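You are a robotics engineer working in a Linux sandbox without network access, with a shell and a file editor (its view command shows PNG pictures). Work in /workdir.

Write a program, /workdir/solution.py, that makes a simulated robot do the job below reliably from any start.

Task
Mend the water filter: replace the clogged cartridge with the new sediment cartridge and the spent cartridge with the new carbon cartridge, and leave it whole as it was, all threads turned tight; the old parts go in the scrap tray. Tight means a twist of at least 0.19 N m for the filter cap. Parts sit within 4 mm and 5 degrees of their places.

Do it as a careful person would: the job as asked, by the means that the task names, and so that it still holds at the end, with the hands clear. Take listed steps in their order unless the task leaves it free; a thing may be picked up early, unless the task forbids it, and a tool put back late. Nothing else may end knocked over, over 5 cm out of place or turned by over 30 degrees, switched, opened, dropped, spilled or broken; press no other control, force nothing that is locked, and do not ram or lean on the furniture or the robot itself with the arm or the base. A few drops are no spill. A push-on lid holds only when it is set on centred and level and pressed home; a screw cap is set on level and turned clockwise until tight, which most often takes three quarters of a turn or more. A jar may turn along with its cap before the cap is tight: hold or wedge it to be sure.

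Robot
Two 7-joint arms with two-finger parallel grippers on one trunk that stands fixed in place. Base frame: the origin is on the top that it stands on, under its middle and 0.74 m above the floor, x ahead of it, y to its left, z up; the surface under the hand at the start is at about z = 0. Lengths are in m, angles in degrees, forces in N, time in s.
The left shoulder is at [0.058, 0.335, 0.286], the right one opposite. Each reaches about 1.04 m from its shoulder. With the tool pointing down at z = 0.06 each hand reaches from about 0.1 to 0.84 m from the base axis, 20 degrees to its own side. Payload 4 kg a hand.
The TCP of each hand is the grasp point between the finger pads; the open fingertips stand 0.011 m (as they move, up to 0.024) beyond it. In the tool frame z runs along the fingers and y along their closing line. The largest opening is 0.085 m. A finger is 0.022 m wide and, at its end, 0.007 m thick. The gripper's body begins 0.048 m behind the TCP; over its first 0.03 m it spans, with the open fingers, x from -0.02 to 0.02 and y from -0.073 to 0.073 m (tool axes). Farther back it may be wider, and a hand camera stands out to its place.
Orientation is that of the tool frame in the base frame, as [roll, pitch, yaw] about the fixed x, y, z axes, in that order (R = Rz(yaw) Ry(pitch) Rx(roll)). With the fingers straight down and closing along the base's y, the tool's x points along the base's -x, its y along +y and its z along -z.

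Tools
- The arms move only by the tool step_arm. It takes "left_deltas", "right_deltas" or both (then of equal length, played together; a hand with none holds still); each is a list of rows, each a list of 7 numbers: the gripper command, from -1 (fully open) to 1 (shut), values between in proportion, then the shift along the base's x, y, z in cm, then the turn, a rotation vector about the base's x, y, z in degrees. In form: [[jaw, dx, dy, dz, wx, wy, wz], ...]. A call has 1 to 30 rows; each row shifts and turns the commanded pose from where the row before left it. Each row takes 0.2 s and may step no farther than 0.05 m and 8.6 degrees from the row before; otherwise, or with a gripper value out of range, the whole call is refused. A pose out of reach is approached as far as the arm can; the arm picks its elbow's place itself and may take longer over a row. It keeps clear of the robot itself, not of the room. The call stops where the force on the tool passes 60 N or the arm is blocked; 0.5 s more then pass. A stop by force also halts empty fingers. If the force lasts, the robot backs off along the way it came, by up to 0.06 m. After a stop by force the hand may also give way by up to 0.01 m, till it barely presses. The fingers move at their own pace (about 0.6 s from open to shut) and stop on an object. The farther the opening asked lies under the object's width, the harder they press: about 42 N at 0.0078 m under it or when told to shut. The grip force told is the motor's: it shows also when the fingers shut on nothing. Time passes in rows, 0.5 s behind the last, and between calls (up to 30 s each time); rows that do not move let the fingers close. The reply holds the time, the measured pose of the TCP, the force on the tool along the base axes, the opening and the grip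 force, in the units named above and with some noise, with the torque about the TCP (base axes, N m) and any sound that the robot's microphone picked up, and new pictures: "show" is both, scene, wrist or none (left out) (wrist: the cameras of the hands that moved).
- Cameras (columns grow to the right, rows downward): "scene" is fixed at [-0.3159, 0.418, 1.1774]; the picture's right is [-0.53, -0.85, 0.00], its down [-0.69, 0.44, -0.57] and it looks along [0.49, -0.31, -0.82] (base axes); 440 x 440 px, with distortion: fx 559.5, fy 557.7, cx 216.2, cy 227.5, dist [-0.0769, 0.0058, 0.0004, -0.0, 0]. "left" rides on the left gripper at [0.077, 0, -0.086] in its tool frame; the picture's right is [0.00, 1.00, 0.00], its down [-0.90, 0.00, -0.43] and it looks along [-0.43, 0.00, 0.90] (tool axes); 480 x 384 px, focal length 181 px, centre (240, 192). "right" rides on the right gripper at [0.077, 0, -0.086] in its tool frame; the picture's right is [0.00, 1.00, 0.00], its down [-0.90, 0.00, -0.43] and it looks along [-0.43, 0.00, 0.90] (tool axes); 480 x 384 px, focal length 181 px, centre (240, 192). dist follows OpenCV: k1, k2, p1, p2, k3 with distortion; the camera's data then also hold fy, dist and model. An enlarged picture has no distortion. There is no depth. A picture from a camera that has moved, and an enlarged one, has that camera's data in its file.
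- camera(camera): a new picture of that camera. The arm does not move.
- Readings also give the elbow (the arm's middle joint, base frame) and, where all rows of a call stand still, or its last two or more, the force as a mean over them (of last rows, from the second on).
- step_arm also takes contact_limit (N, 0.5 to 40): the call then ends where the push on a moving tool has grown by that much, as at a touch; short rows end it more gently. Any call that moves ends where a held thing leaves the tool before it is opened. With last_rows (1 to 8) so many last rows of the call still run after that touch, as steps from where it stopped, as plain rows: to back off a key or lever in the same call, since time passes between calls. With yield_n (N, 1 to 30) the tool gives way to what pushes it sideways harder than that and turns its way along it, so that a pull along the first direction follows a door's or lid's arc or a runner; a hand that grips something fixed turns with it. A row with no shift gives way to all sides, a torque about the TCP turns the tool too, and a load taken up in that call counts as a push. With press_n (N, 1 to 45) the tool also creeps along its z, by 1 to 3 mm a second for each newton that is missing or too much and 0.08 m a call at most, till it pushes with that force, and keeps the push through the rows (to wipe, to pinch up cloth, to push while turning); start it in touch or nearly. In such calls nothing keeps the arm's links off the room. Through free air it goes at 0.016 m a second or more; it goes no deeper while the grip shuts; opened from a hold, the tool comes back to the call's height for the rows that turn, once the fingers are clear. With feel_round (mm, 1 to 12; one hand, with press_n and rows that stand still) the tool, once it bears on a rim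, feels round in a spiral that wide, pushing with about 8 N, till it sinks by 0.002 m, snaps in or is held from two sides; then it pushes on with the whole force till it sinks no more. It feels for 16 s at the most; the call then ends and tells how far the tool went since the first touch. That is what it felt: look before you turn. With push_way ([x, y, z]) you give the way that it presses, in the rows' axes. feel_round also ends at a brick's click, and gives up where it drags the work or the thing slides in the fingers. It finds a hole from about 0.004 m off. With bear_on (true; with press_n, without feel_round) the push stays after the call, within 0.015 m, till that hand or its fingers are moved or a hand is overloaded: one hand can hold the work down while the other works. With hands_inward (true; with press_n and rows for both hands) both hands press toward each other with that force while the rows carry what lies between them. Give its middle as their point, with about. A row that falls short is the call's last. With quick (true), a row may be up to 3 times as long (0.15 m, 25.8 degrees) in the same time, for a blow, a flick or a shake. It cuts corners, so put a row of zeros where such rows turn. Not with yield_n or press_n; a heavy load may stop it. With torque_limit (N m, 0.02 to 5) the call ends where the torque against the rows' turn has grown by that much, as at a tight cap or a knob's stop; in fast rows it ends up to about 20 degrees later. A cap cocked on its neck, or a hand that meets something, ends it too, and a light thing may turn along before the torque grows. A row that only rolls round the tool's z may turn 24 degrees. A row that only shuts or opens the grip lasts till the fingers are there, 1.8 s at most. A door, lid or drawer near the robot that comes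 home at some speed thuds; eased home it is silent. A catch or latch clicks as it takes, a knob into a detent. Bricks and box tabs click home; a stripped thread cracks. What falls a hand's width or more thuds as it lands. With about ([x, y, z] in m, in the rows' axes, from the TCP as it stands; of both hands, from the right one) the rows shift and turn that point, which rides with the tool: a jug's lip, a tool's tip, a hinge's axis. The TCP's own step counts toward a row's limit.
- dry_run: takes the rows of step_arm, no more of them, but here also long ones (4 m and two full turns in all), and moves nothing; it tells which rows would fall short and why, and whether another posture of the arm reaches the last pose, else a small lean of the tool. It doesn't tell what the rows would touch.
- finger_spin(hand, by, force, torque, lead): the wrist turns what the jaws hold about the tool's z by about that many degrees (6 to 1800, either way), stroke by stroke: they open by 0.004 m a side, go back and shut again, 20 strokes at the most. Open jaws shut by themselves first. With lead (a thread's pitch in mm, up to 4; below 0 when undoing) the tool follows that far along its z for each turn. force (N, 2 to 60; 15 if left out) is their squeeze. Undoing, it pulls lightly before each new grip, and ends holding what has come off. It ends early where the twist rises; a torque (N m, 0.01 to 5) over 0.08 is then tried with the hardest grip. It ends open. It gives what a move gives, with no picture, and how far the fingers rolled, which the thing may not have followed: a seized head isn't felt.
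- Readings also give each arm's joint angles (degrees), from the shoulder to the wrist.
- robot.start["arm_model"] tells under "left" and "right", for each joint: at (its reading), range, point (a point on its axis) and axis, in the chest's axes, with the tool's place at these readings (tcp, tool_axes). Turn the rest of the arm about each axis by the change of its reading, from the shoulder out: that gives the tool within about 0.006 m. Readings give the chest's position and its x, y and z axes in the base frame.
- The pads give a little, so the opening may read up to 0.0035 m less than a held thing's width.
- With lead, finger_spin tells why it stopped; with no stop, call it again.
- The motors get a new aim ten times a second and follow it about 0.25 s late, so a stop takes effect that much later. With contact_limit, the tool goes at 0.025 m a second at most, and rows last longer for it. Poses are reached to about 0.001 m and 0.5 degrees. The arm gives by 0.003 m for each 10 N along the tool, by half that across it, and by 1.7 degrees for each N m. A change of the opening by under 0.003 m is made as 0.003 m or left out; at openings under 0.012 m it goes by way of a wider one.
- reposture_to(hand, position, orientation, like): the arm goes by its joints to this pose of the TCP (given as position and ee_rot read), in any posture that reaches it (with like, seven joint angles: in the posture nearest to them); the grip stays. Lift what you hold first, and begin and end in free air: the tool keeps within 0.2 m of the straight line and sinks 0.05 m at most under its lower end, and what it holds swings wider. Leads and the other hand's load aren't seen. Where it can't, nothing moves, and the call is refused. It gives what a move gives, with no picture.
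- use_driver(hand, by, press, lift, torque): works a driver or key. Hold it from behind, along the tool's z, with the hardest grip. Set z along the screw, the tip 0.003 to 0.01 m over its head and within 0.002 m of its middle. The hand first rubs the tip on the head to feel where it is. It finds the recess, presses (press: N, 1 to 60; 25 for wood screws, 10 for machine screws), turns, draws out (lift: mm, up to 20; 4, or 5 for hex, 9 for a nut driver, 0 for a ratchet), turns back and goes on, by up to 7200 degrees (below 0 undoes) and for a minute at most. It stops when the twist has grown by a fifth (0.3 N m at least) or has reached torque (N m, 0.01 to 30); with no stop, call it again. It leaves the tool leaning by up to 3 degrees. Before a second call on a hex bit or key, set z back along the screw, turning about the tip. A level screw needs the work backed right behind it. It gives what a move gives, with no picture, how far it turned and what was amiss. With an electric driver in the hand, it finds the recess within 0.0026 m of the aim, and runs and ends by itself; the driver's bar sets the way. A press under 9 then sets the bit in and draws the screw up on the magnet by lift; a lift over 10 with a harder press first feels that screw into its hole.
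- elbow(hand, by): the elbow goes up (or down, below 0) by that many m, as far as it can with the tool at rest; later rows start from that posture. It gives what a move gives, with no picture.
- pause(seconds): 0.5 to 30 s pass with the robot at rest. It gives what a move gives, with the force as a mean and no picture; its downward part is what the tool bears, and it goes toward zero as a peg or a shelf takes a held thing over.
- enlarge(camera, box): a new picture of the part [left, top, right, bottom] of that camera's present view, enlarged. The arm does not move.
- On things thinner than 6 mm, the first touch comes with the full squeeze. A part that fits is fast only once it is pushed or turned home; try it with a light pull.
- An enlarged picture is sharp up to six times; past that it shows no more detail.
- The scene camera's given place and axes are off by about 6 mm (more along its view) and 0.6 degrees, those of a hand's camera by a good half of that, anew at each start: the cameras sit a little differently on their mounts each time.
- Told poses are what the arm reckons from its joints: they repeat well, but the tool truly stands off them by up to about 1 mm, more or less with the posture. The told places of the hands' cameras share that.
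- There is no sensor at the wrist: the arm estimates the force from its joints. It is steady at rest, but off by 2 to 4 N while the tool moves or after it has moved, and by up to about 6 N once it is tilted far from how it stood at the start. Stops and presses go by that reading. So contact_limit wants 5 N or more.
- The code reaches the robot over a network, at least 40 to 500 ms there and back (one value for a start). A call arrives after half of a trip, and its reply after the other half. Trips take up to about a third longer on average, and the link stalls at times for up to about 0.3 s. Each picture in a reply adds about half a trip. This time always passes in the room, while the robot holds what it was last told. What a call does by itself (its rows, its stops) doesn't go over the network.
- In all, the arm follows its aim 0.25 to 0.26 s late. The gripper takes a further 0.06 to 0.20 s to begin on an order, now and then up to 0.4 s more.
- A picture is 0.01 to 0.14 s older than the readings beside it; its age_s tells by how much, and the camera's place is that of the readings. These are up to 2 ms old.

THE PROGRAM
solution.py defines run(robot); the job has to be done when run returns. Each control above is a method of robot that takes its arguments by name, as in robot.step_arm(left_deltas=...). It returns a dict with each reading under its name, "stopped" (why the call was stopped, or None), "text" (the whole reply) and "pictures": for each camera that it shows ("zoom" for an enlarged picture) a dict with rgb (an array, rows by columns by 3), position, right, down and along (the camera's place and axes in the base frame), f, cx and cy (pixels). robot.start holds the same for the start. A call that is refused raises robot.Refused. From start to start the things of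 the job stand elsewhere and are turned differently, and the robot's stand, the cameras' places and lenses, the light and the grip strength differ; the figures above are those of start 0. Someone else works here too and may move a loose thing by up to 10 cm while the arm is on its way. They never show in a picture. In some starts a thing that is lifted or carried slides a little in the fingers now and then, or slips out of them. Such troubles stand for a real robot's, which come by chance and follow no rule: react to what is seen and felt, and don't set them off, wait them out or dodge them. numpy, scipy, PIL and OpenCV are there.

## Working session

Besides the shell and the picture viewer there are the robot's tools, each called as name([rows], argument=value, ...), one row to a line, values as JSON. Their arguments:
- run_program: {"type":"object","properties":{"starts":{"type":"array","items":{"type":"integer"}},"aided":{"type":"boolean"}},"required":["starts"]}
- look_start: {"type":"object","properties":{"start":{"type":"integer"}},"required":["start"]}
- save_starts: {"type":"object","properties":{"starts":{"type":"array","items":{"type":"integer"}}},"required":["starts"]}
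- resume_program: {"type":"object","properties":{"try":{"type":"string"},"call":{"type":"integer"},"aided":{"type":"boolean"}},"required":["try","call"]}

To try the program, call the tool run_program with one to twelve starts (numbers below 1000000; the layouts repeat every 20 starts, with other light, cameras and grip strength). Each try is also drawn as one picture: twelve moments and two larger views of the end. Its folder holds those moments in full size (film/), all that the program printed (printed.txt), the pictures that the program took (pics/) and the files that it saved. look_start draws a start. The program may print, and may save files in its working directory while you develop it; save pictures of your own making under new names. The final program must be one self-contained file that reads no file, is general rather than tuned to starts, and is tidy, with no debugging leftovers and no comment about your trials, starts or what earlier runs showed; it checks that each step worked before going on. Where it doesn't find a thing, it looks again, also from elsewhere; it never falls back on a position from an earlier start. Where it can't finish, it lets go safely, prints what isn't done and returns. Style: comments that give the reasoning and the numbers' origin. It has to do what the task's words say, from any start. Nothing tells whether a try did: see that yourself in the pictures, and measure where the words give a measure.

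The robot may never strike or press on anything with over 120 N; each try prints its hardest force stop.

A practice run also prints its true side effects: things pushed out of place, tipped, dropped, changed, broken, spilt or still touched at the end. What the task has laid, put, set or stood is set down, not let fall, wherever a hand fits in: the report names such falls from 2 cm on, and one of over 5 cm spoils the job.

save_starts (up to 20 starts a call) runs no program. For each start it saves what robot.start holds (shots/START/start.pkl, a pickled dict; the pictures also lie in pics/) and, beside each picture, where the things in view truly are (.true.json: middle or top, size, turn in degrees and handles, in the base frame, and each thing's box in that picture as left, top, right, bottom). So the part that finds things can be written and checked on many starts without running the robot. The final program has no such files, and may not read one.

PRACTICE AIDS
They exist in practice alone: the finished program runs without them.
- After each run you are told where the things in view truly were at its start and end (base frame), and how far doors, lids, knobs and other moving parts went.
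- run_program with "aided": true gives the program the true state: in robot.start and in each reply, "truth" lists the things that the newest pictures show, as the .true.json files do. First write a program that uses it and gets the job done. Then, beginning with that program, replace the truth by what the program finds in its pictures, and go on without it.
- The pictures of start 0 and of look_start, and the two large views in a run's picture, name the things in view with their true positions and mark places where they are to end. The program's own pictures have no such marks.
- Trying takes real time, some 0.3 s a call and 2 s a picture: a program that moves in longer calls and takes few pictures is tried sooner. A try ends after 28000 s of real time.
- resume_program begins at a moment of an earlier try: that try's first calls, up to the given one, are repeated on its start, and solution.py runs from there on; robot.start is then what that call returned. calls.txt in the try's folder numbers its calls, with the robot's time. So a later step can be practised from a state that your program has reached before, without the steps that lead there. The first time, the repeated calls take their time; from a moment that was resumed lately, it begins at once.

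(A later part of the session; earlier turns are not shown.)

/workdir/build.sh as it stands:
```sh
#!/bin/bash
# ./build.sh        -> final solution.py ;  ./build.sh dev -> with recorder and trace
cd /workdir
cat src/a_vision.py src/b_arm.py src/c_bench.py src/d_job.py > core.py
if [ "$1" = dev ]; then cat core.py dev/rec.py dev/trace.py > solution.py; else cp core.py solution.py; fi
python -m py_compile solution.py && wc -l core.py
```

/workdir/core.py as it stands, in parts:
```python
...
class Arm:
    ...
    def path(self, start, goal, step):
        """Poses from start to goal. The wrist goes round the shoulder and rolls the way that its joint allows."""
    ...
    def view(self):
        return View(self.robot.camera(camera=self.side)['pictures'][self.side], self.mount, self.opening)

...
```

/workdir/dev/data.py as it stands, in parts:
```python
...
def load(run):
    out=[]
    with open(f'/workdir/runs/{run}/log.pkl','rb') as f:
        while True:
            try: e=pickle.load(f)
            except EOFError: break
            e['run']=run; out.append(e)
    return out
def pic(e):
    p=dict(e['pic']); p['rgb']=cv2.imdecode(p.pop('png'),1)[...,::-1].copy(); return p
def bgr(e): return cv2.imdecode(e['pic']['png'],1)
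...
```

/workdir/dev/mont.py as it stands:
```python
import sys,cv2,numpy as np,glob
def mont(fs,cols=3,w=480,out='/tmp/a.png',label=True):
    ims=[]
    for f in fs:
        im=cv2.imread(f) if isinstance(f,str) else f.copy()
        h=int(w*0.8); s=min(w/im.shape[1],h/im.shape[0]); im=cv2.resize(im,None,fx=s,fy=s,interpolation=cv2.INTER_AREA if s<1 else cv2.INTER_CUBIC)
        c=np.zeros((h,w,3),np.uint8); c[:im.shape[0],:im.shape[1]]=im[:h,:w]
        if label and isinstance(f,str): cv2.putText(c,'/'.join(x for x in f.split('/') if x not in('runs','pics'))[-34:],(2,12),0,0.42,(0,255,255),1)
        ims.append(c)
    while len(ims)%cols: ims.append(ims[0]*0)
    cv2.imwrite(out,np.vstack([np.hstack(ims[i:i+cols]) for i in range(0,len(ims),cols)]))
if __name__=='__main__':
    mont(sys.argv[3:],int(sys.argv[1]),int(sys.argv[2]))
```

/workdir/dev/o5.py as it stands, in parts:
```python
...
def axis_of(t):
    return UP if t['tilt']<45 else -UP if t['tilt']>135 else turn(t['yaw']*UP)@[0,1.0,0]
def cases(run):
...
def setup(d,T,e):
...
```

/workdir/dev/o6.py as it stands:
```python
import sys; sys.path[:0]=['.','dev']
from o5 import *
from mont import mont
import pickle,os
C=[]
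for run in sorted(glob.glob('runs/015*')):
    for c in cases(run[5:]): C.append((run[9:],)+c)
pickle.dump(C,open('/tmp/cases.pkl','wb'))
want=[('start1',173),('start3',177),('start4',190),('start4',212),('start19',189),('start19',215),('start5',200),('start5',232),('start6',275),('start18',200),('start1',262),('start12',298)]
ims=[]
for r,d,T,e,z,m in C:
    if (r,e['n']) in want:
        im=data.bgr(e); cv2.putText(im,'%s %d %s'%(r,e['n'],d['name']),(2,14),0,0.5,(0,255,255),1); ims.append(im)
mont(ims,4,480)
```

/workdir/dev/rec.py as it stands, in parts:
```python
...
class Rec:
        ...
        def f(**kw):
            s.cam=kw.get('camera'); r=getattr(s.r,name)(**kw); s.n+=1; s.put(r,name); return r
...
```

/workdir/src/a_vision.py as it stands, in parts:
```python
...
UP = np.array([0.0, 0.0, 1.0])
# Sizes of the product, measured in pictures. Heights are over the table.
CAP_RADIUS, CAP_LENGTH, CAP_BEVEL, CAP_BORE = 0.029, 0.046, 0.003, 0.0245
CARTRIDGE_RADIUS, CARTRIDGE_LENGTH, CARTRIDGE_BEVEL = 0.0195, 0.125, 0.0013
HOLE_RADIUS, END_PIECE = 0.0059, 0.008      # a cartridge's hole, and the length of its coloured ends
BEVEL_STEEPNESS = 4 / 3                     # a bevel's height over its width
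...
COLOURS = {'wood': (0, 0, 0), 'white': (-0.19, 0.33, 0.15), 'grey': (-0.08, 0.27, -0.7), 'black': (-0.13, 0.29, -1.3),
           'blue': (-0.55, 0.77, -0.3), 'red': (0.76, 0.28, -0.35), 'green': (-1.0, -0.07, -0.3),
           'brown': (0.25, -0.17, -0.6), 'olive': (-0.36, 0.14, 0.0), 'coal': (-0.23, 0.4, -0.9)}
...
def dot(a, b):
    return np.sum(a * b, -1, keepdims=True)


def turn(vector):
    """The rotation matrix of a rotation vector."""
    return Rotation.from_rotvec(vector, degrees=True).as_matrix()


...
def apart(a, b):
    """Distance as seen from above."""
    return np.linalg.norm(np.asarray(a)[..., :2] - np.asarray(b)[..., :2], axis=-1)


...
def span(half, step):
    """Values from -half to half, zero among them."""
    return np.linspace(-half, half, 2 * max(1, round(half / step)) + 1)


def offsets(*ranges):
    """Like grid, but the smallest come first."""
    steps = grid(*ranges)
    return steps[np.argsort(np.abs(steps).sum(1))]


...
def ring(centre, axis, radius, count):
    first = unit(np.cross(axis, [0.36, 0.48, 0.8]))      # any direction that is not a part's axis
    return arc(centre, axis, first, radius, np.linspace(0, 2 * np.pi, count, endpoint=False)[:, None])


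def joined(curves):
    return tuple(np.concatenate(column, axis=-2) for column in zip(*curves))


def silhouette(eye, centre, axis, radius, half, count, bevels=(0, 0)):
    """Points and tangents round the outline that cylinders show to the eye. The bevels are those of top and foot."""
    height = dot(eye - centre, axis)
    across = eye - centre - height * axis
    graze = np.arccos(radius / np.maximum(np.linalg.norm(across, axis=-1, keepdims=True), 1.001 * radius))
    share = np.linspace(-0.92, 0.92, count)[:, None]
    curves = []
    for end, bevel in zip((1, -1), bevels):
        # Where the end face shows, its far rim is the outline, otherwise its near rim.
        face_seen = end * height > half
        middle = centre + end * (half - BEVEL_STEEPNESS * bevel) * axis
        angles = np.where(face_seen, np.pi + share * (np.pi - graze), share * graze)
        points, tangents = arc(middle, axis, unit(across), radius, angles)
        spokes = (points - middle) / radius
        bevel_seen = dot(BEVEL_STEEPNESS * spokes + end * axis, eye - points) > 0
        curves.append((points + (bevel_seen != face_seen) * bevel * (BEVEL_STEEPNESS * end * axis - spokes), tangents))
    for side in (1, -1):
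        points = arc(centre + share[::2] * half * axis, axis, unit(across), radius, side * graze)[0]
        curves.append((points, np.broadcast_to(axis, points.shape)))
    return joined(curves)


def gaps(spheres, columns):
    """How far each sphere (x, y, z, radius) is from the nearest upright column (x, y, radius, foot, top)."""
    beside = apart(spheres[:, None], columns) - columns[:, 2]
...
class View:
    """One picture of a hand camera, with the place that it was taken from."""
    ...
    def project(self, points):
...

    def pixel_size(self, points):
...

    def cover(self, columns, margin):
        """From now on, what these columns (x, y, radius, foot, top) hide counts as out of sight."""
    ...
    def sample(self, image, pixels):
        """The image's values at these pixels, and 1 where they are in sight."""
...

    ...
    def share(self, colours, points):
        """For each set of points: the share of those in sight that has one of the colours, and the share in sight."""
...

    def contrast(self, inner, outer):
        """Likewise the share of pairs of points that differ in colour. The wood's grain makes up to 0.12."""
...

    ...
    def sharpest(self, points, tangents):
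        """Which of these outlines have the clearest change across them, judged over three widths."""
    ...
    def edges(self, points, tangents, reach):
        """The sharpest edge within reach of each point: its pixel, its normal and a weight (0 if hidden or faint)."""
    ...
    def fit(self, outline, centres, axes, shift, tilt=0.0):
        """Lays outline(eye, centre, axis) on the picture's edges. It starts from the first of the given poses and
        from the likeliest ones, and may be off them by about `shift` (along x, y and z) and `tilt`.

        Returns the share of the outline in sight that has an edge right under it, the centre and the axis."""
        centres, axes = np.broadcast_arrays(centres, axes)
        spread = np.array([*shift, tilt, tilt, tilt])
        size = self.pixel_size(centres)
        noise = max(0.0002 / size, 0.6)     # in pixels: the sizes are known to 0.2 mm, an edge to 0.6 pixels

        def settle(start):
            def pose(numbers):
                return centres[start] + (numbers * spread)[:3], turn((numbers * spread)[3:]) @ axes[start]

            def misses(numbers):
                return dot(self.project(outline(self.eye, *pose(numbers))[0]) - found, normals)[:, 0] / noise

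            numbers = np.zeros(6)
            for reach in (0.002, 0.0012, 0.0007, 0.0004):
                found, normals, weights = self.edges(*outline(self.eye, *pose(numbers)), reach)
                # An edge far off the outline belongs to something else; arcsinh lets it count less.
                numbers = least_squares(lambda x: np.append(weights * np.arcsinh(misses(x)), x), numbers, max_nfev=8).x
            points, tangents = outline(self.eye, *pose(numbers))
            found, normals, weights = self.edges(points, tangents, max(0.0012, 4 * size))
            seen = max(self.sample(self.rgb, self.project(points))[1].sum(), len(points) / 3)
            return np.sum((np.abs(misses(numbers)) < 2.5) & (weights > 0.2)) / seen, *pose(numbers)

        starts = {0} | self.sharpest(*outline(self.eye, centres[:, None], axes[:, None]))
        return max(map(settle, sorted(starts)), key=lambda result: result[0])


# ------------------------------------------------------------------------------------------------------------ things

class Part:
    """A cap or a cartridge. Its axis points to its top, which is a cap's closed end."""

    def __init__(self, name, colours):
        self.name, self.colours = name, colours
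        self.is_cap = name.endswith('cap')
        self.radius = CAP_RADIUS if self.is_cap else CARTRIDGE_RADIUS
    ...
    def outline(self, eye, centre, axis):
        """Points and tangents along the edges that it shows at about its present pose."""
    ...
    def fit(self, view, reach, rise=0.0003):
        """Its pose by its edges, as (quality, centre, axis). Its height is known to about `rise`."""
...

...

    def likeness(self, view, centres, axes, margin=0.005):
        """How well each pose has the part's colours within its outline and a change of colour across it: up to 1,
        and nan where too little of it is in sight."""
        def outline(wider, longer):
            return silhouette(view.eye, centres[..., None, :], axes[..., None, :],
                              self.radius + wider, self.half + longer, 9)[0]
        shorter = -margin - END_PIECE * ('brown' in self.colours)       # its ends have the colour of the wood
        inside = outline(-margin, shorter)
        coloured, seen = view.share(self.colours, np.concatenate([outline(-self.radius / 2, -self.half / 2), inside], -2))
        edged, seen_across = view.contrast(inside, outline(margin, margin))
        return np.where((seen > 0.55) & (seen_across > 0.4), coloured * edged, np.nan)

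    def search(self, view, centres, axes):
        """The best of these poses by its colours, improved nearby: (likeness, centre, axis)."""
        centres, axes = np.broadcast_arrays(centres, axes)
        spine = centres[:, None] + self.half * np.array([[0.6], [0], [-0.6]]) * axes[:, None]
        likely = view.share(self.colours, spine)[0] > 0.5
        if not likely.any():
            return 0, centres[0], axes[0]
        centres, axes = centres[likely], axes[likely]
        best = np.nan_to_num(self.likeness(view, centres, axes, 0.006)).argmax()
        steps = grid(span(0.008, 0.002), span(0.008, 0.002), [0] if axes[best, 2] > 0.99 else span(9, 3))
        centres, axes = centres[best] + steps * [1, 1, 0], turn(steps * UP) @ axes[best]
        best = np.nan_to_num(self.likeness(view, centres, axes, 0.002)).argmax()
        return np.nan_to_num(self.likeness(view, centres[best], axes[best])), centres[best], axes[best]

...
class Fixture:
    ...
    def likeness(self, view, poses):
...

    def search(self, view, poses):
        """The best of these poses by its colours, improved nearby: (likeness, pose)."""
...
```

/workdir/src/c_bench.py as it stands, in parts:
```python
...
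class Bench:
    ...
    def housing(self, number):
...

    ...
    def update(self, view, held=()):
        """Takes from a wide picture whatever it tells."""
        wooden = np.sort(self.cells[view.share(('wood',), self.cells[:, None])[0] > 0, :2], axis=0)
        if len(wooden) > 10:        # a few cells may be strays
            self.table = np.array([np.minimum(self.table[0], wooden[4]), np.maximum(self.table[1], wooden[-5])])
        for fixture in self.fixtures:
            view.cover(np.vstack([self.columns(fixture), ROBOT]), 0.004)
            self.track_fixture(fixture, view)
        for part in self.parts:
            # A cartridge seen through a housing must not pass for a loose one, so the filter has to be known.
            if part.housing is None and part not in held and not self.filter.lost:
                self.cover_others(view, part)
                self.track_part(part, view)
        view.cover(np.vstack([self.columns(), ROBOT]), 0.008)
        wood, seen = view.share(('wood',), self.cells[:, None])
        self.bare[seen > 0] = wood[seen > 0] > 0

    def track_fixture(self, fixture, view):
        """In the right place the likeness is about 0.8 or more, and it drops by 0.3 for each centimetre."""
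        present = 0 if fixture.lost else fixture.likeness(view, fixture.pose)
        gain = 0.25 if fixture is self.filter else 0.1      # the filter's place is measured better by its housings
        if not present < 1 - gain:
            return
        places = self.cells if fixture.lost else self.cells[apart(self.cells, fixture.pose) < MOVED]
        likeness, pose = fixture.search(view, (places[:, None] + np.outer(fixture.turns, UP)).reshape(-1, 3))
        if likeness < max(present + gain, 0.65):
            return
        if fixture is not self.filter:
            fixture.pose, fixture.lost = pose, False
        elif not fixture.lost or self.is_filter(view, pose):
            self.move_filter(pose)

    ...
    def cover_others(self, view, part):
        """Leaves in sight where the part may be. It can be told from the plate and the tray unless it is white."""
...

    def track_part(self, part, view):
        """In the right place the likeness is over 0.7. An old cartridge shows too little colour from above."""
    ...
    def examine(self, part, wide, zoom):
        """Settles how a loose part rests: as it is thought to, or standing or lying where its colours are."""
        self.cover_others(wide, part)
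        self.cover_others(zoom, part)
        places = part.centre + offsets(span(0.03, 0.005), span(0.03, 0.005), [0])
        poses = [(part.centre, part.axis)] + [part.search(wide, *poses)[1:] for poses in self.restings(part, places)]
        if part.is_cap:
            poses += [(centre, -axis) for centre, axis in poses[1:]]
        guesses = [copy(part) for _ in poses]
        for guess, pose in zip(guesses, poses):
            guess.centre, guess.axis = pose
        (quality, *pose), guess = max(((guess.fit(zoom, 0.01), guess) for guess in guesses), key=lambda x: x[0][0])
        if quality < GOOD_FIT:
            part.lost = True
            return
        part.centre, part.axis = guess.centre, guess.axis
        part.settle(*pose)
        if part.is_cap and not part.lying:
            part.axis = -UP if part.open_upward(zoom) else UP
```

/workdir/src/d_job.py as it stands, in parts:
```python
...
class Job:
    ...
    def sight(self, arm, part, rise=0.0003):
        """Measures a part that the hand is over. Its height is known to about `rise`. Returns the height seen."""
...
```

```bash
cd /workdir && cat > dev/o8.py <<'EOF'
# fallen parts: compact test
import sys; sys.path[:0]=['.','dev']
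from o5 import *
import pickle
from multiprocessing import Pool
C=pickle.load(open('/tmp/cases.pkl','rb'))
def one(case):
    r,d,T,e,z,mount=case
    b,part=setup(d,T,e); c=np.array(d['centre'])
    if min(apart(c,b.housing(k)) for k in (0,1))<0.02 or c[2]<0: return None
    op=e['read'][e['cam']+'_opening']; v=View(data.pic(e),mount,op)
    part.lost,part.measured,part.centre=True,False,np.array(e['read'][e['cam']+'_position'])
    b.measure_table(v); b.cover_others(v,part); tl=part.likeness(v,c,axis_of(d)); t0=time.process_time(); b.track_part(part,v); dt=time.process_time()-t0
    err=np.linalg.norm(part.centre-c)
    bad=(not np.isnan(tl)) if part.lost else err>0.012
    o='%-7s #%d %-4s %-8s %s t%3d like %.2f %.1fs: '%(r,e['n'],e['tag'][:4],part.name[:8],c,d['tilt'],tl,dt)
    o+='LOST' if part.lost else 'err %4.0f %s l %.2f'%(1000*err,'lying' if part.lying else 'stand',part.likeness(v,part.centre,part.axis))
    if z:
        if part.lost or err>0.08: part.centre,part.axis,part.lost=c+[0.01,0.01,0],UP,False; part.centre[2]=part.half
        qs=[]; f=Part.fit; Part.fit=lambda *a:(lambda r:(qs.append(r[0]),r)[1])(f(*a))
        b.examine(part,v,View(data.pic(z),mount,op)); Part.fit=f
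        bad|=part.lost or np.linalg.norm(part.centre-c)>0.004 or max(qs)<0.72 or (part.is_cap and not part.lying and part.axis[2]*axis_of(d)[2]<0)
        o+=' | '+('LOST' if part.lost else 'err %s ax %s'%(np.round(1000*(part.centre-c)),np.round(part.axis,1)))+' q %s'%(np.round(qs,2))
    return bad,o,dt
if __name__=='__main__':
    R=[r for r in Pool(2).map(one,C) if r]
    for bad,o,dt in R:
        if bad: print(o)
    print(len(R),'cases; max cpu',max(r[2] for r in R))
EOF
python - <<'EOF'
p='/workdir/src/c_bench.py'; s=open(p).read()
old=s[s.index("        wooden = np.sort("):s.index("        for fixture in self.fixtures:\n            view.cover(")]
s=s.replace(old,"        self.measure_table(view)\n")
s=s.replace("    def track_fixture(self","    def measure_table(self, view):\n"+old+"\n    def track_fixture(self")
open(p,'w').write(s)
EOF
./build.sh dev >/dev/null; time python dev/o8.py
python - <<'EOF'
import sys; sys.path[:0]=['/workdir','/workdir/dev']
from o8 import *
from mont import mont
ims=[]
for r,d,T,e,z,mount in C:
    if 'cap' in d['name'] and z and d['tilt']!=90:
        v=View(data.pic(e),mount,.085); c=np.array(d['centre'])
        print(r,d['tilt'],np.median(v.sample(v.tints,v.project(ring(c-.015*UP,UP,.006,12)[0]))[0],0))
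        v=View(data.pic(z),mount,.085); p=Part('cap',('blue',)); p.centre,p.axis=c,axis_of(d); q,cc,ax=p.fit(v,.01)
        im=data.bgr(z)
        for pt in v.project(p.outline(v.eye,cc,ax)[0]): cv2.circle(im,tuple(np.round(pt).astype(int)),1,(0,255,255),-1)
        m=v.project(cc).astype(int); im=im[max(0,m[1]-130):m[1]+130,max(0,m[0]-160):m[0]+160].copy()
        cv2.putText(im,'%s %.2f'%(r,q),(2,14),0,0.5,(0,255,255),1); ims.append(im)
mont(ims,3,560)
EOF
```

```text
start0  #271 wide carbon c [0.332 0.186 0.02 ] t 90 like nan 0.1s: err   56 stand l 0.66
start0  #274 over carbon c [0.332 0.186 0.02 ] t 90 like 0.94 0.1s: err   10 lying l 0.93 | err [ 2.  7. -1.] ax [0.3 0.9 0. ] q [0.78 0.23 0.78]
start1  #259 wide carbon c [0.468 0.017 0.063] t  0 like 0.96 0.1s: LOST
start1  #262 over carbon c [0.468 0.017 0.063] t  0 like 0.36 0.1s: LOST | err [ 0.  0. -1.] ax [0. 0. 1.] q [0.64 0.65 0.41]
start12 #298 over carbon c [0.322 0.059 0.097] t  0 like 0.64 0.1s: LOST | err [-0.  1. -1.] ax [0. 0. 1.] q [0.62 0.95 0.58]
start18 #156 over first ca [0.47  0.38  0.023] t180 like 0.45 0.0s: LOST | err [ 1. -0.  0.] ax [-0. -0. -1.] q [0.83 0.4  0.28 0.49 0.25]
start18 #195 wide clogged  [0.371 0.057 0.019] t 90 like nan 0.0s: err   48 stand l 0.85
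start18 #315 wide carbon c [0.377 0.282 0.02 ] t 90 like 0.77 0.1s: err   51 stand l 0.85
start18 #318 over carbon c [0.377 0.282 0.02 ] t 90 like 0.89 0.1s: err   48 stand l 0.86 | err [ 2. -0. -1.] ax [ 1.  -0.1  0. ] q [0.2  0.22 0.86]
start19 #189 over spent ca [ 0.497 -0.421  0.02 ] t 90 like 0.95 0.1s: err    2 lying l 1.00 | err [-1.  0. -1.] ax [-0.6  0.8  0. ] q [0.71 0.66 0.71]
start2  #169 over first ca [0.441 0.392 0.023] t180 like 0.55 0.0s: LOST | LOST q [0.55 0.62 0.3  0.51 0.33]
start3  #200 over spent ca [ 0.341 -0.284  0.067] t  0 like 1.00 0.1s: err    2 stand l 1.00 | err [ 0. -0. -1.] ax [0. 0. 1.] q [0.71 0.71 0.38]
start3  #222 over spent ca [ 0.34  -0.284  0.067] t  0 like 1.00 0.1s: err    2 stand l 1.00 | err [ 0.  0. -1.] ax [0. 0. 1.] q [0.71 0.71 0.47]
start3  #244 over spent ca [ 0.342 -0.282  0.067] t  0 like 1.00 0.1s: err    4 stand l 1.00 | err [ 0. -0. -1.] ax [0. 0. 1.] q [0.64 0.64 0.33]
start3  #290 wide carbon c [0.434 0.205 0.02 ] t 90 like 0.82 0.1s: err   50 stand l 0.80
start4  #169 over second c [ 0.435 -0.519  0.023] t180 like 0.66 0.0s: LOST | err [1. 1. 0.] ax [-0. -0. -1.] q [0.76 0.25 0.33 0.25 0.33]
start4  #187 wide clogged  [ 0.233 -0.416  0.024] t 90 like 0.91 0.1s: err   53 stand l 0.93
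start5  #197 wide clogged  [ 0.382 -0.198  0.02 ] t 90 like 0.81 0.1s: err   51 stand l 0.79
start6  #152 over first ca [0.545 0.375 0.023] t180 like 0.46 0.1s: LOST | LOST q [0.58 0.23 0.42 0.27 0.33]
start6  #176 over second c [ 0.546 -0.317  0.023] t  0 like 1.00 0.1s: err    1 stand l 1.00 | err [-2. -2.  0.] ax [0. 0. 1.] q [0.66 0.66 0.23 0.62 0.25]
87 cases; max cpu 0.09021149000000017
start0 0 [-0.502  0.762  0.004]
start10 0 [-0.54   0.81  -0.127]
start10 0 [-0.51   0.794 -0.101]
start12 0 [-0.547  0.789 -0.044]
start18 180 [-0.284  0.544 -0.308]
start19 0 [-0.507  0.752 -0.046]
start2 0 [-0.476  0.726 -0.033]
start2 180 [-0.325  0.584 -0.328]
start2 0 [-0.58   0.813 -0.122]
start3 180 [-0.324  0.589 -0.249]
start4 180 [-0.36   0.639 -0.569]
start4 180 [-0.32   0.612 -0.685]
start5 180 [-0.317  0.569 -0.195]
start5 0 [-0.535  0.782 -0.033]
start6 180 [-0.296  0.575 -0.318]
start6 0 [-0.464  0.734 -0.027]
start6 0 [-0.484  0.748 -0.04 ]
real	0m37.299s
user	1m7.284s
sys	0m2.186s
```

View /tmp/a.png

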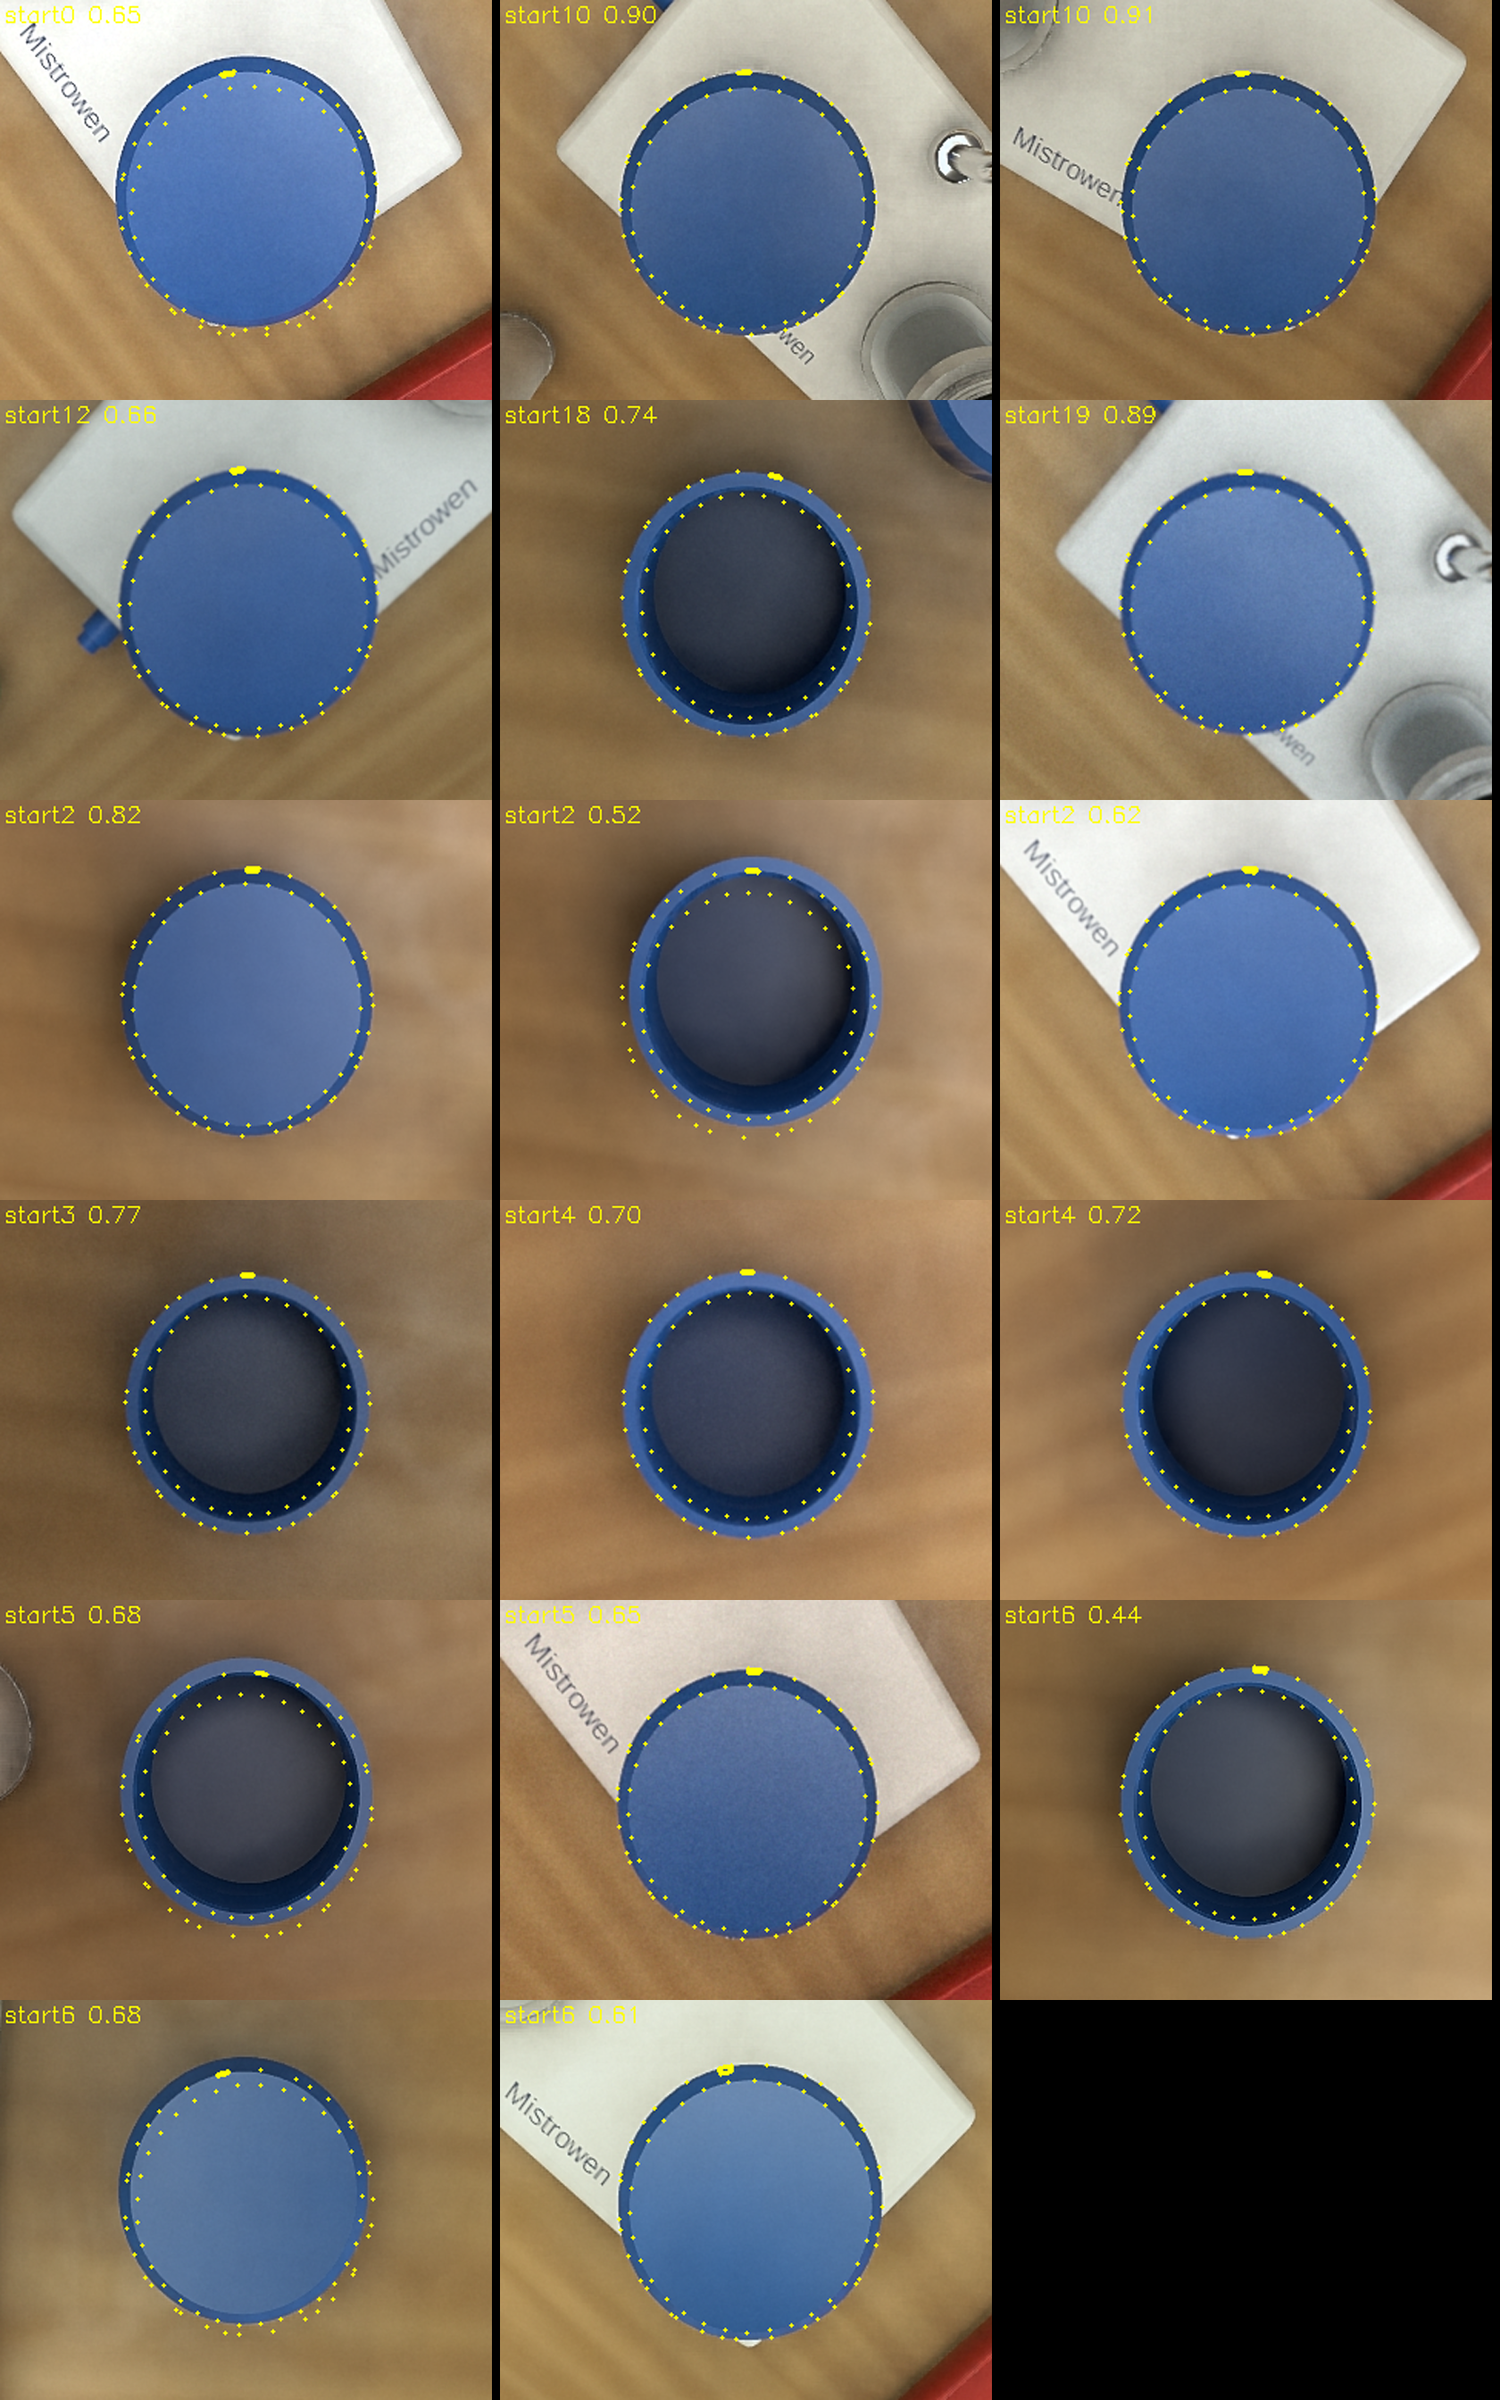

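```bash
cd /workdir && python - <<'EOF'
p='src/a_vision.py'; s=open(p).read()
s=s.replace("0.046, 0.003, 0.0245","0.046, 0.003, 0.0257").replace("'blue': (-0.55, 0.77, -0.3)","'blue': (-0.48, 0.72, -0.25)")
old=s[s.index("        centres, axes = np.broadcast_arrays(centres, axes)\n        spread"):s.index("# ------------------------------------------------------------------------------------------------------------ things")]
new='''        centres, axes = np.broadcast_arrays(centres, axes)
        spread = np.array([*shift, tilt, tilt, tilt])
        size = self.pixel_size(centres)
        noise = max(0.0002 / size, 0.6)     # in pixels: the sizes are known to 0.2 mm, an edge to 0.6 pixels
        # Points that crowd within 1.5 mm, as on a side that is seen end-on, would outweigh the others.
        pixels = self.project(outline(self.eye, centres[0], axes[0])[0])
        along = np.cumsum(np.linalg.norm(np.diff(pixels, axis=0, prepend=0), axis=1)) * size
        kept = np.unique(along // 0.0015, return_index=True)[1]

        def curve(centre, axis):
            return [values[..., kept, :] for values in outline(self.eye, centre, axis)]

        def settle(start):
            def pose(numbers):
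                return centres[start] + (numbers * spread)[:3], turn((numbers * spread)[3:]) @ axes[start]

            def misses(numbers):
                return dot(self.project(curve(*pose(numbers))[0]) - found, normals)[:, 0] / noise

            numbers = np.zeros(6)
            for reach in (0.002, 0.0012, 0.0007, 0.0004):
                found, normals, weights = self.edges(*curve(*pose(numbers)), reach)
                # An edge far off the outline belongs to something else; arcsinh lets it count less.
                numbers = least_squares(lambda x: np.append(weights * np.arcsinh(misses(x)), x), numbers, max_nfev=8).x
            points, tangents = curve(*pose(numbers))
            found, normals, weights = self.edges(points, tangents, max(0.0012, 4 * size))
            seen = max(self.sample(self.rgb, self.project(points))[1].sum(), len(points) / 3)
            return np.sum((np.abs(misses(numbers)) < 2.5) & (weights > 0.2)) / seen, *pose(numbers)

        starts = {0} | self.sharpest(*curve(centres[:, None], axes[:, None]))
        return max(map(settle, sorted(starts)), key=lambda result: result[0])


'''
s=s.replace(old,new)
old=s[s.index("    def likeness(self, view, centres, axes, margin=0.005):"):s.index("    def search(self, view, centres, axes):")]
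new='''    def likeness(self, view, centres, axes, margin=0.005):
        """How well each pose has the part's colours within its outline and a change of colour across it: up to 1,
        and nan where too little of it is in sight, or its end alone."""
        def outline(wider, longer):
            return silhouette(view.eye, centres[..., None, :], axes[..., None, :],
                              self.radius + wider, self.half + longer, 9)[0]
        inside = outline(-margin, -margin - END_PIECE * ('brown' in self.colours))      # those ends look like wood
        core = outline(-self.radius / 2, -self.half / 2)
        coloured, seen = view.share(self.colours, np.concatenate([core, inside], -2))
        edged, seen_across = view.contrast(inside, outline(margin, margin))
        aslant = np.linalg.norm(np.cross(view.eye - centres, axes), axis=-1) > self.radius + margin
        return np.where((seen > 0.55) & (seen_across > 0.4) & aslant, coloured * edged, np.nan)

'''
s=s.replace(old,new)
open(p,'w').write(s)
p='src/c_bench.py'; s=open(p).read()
s=s.replace("offsets(span(0.03, 0.005), span(0.03, 0.005), [0])","offsets(span(0.06, 0.005), span(0.06, 0.005), [0])")
open(p,'w').write(s)
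EOF
./build.sh dev >/dev/null; time python dev/o8.py
```

```text
start0  #271 wide carbon c [0.332 0.186 0.02 ] t 90 like nan 0.1s: err   56 stand l 0.66
start0  #274 over carbon c [0.332 0.186 0.02 ] t 90 like 0.94 0.1s: err   10 lying l 0.93 | err [ 3.  7. -1.] ax [0.3 0.9 0. ] q [0.82 0.25 0.77]
start1  #259 wide carbon c [0.468 0.017 0.063] t  0 like 0.96 0.1s: LOST
start1  #262 over carbon c [0.468 0.017 0.063] t  0 like 0.36 0.1s: LOST | err [ 0.  0. -1.] ax [0. 0. 1.] q [0.66 0.66 0.36]
start12 #298 over carbon c [0.322 0.059 0.097] t  0 like 0.64 0.1s: LOST | err [-0.  1. -1.] ax [0. 0. 1.] q [0.53 0.94 0.39]
start18 #195 wide clogged  [0.371 0.057 0.019] t 90 like nan 0.1s: err   48 stand l 0.85
start19 #189 over spent ca [ 0.497 -0.421  0.02 ] t 90 like 0.95 0.1s: err    2 lying l 1.00 | err [-1.  0. -1.] ax [-0.6  0.8  0. ] q [0.71 0.47 0.71]
start2  #169 over first ca [0.441 0.392 0.023] t180 like nan 0.1s: err    6 lying l 0.88 | LOST q [0.25 0.24 0.25 0.16 0.32]
start3  #200 over spent ca [ 0.341 -0.284  0.067] t  0 like nan 0.1s: LOST | err [-0. -0. -5.] ax [0. 0. 1.] q [0.87 0.78 0.38]
start3  #222 over spent ca [ 0.34  -0.284  0.067] t  0 like nan 0.1s: LOST | err [-0.  0. -5.] ax [0. 0. 1.] q [0.92 0.75 0.32]
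start3  #244 over spent ca [ 0.342 -0.282  0.067] t  0 like nan 0.1s: LOST | err [-0. -0. -5.] ax [0. 0. 1.] q [0.95 0.74 0.39]
start4  #187 wide clogged  [ 0.233 -0.416  0.024] t 90 like 0.91 0.1s: err   53 stand l 0.93
start5  #197 wide clogged  [ 0.382 -0.198  0.02 ] t 90 like 0.81 0.1s: err   51 stand l 0.79
start6  #152 over first ca [0.545 0.375 0.023] t180 like nan 0.1s: err    7 lying l 0.67 | LOST q [0.32 0.09 0.32 0.07 0.34]
start6  #176 over second c [ 0.546 -0.317  0.023] t  0 like nan 0.1s: err    6 lying l 0.84 | LOST q [0.22 0.58 0.3  0.55 0.25]
87 cases; max cpu 0.09262974999999996
real	0m39.492s
user	1m12.071s
sys	0m2.025s
```

```bash
cd /workdir && python - <<'EOF'
p='src/a_vision.py'; s=open(p).read()
s=s.replace("""    graze = np.arccos(radius / np.maximum(np.linalg.norm(across, axis=-1, keepdims=True), 1.001 * radius))
""","""    off_axis = np.linalg.norm(across, axis=-1, keepdims=True)
    end_on = off_axis < radius
    graze = np.where(end_on, np.pi / 2, np.arccos(radius / np.maximum(off_axis, radius)))
""")
s=s.replace("""        curves.append((points, np.broadcast_to(axis, points.shape)))
    return joined(curves)
""","""        curves.append((points, np.broadcast_to(axis, points.shape)))
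    points, tangents = joined(curves)
    # Seen end-on, the whole outline is the rim of the nearer end.
    rim = np.sign(height) * (half - BEVEL_STEEPNESS * np.where(height > 0, *bevels))
    return points + end_on * (rim - dot(points - centre, axis)) * axis, tangents
""")
s=s.replace("""        aslant = np.linalg.norm(np.cross(view.eye - centres, axes), axis=-1) > self.radius + margin
        return np.where((seen > 0.55) & (seen_across > 0.4) & aslant, coloured * edged, np.nan)""","""        return np.where((seen > 0.55) & (seen_across > 0.4), coloured * edged, np.nan)""")
s=s.replace("and nan where too little of it is in sight, or its end alone.","and nan where too little of it is in sight.")
open(p,'w').write(s)
EOF
./build.sh dev >/dev/null; time python dev/o8.py
```

```text
start0  #271 wide carbon c [0.332 0.186 0.02 ] t 90 like nan 0.1s: err   56 stand l 0.66
start0  #274 over carbon c [0.332 0.186 0.02 ] t 90 like 0.94 0.1s: err   10 lying l 0.93 | err [ 3.  7. -1.] ax [0.3 0.9 0. ] q [0.82 0.24 0.77]
start1  #259 wide carbon c [0.468 0.017 0.063] t  0 like 0.96 0.1s: LOST
start1  #262 over carbon c [0.468 0.017 0.063] t  0 like 0.36 0.1s: LOST | err [ 0.  0. -1.] ax [0. 0. 1.] q [0.66 0.66 0.36]
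start12 #298 over carbon c [0.322 0.059 0.097] t  0 like 0.64 0.1s: LOST | err [-0.  1. -1.] ax [0. 0. 1.] q [0.53 0.94 0.39]
start18 #156 over first ca [0.47  0.38  0.023] t180 like 0.55 0.1s: LOST | err [ 1. -0.  0.] ax [-0. -0. -1.] q [0.93 0.55 0.35 0.54 0.32]
start18 #195 wide clogged  [0.371 0.057 0.019] t 90 like nan 0.1s: err   48 stand l 0.85
start18 #315 wide carbon c [0.377 0.282 0.02 ] t 90 like 0.77 0.1s: err   51 stand l 0.81
start19 #189 over spent ca [ 0.497 -0.421  0.02 ] t 90 like 0.95 0.1s: err    2 lying l 1.00 | err [-1.  0. -1.] ax [-0.6  0.8  0. ] q [0.71 0.28 0.71]
start4  #187 wide clogged  [ 0.233 -0.416  0.024] t 90 like 0.91 0.1s: err   53 stand l 0.93
start5  #197 wide clogged  [ 0.382 -0.198  0.02 ] t 90 like 0.81 0.0s: err   51 stand l 0.79
87 cases; max cpu 0.09890681000000079
real	0m34.147s
user	1m2.875s
sys	0m1.796s
```

```bash
cd /workdir; grep -h finger_spin runs/01[234]*/trace.txt | sed 's/.*Tz/Tz/; s/\[[-0-9, ]*\]//' | cut -c1-170 | head -30; grep -h -B3 finger_spin runs/014_start4/trace.txt | cut -c1-200 | head -12
```

```text
Tz 0.04 op 0.0723  the twist at the wrist rose to the torque asked for {'fingers rolled': 98.0}
Tz -0.06 op 0.0723  the twist at the wrist rose to the torque asked for {'fingers rolled': 96.0}
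Tz 0.01 op 0.0722  the twist at the wrist rose to the torque asked for {'fingers rolled': 95.0}
Tz 0.07 op 0.0718  the twist at the wrist rose to the torque asked for {'fingers rolled': 96.0}
Tz 0.11 op 0.0723  the twist at the wrist rose to the torque asked for {'fingers rolled': 95.0}
Tz -0.02 op 0.0713  the twist at the wrist rose to the torque asked for {'fingers rolled': 95.0}
Tz -0.07 op 0.0723  the twist at the wrist rose to the torque asked for {'fingers rolled': 98.0}
Tz -0.02 op 0.0723  the twist at the wrist rose to the torque asked for {'fingers rolled': 96.0}
Tz -0.03 op 0.0721  the twist at the wrist rose to the torque asked for {'fingers rolled': 98.0}
Tz -0.07 op 0.0716  the twist at the wrist rose to the torque asked for {'fingers rolled': 95.0}
Tz 0.12 op 0.0721  the twist at the wrist rose to the torque asked for {'fingers rolled': 92.0}
Tz 0.14 op 0.0715  the twist at the wrist rose to the torque asked for {'fingers rolled': 96.0}
Tz 0.14 op 0.0708  the twist at the wrist rose to the torque asked for {'fingers rolled': 98.0}
Tz 0.04 op 0.0724  the twist at the wrist rose to the torque asked for {'fingers rolled': 93.0}
Tz 0.05 op 0.0724  the twist at the wrist rose to the torque asked for {'fingers rolled': 95.0}
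Tz 0.05 op 0.072  the twist at the wrist rose to the torque asked for {'fingers rolled': 95.0}
Tz 0.1 op 0.0715  the twist at the wrist rose to the torque asked for {'fingers rolled': 99.0}
Tz 0.0 op 0.0725  the twist at the wrist rose to the torque asked for {'fingers rolled': 96.0}
 498.3 #260      step_arm l [0.2543, 0.0081, 0.1532] [179.8, 0.0, 82.3] F [-0.1, 0.7, -1.2] Tz -0.27 op 0.0715 [111, 45, 85, 115, -49, 69, -88]  
 500.1 #261      step_arm l [0.2545, 0.0078, 0.1536] [179.8, 0.1, 82.1] F [-0.1, 0.5, -0.6] Tz -0.29 op 0.0572 [111, 45, 85, 115, -49, 69, -88]  
 504.3 #262      step_arm l [0.2546, 0.008, 0.1524] [179.7, 0.0, -51.9] F [-0.2, 1.5, 3.0] Tz -0.11 op 0.0572 [92, 25, 45, 114, -23, 50, 18]  
 520.0 #263      finger_spin l [0.2547, 0.0085, 0.1522] [179.8, 0.1, -99.5] F [0.5, 0.6, 0.7] Tz 0.14 op 0.0715 [77, 22, 24, 114, -12, 47, 53] the twist at the wrist rose to the torque asked for {'fin
```

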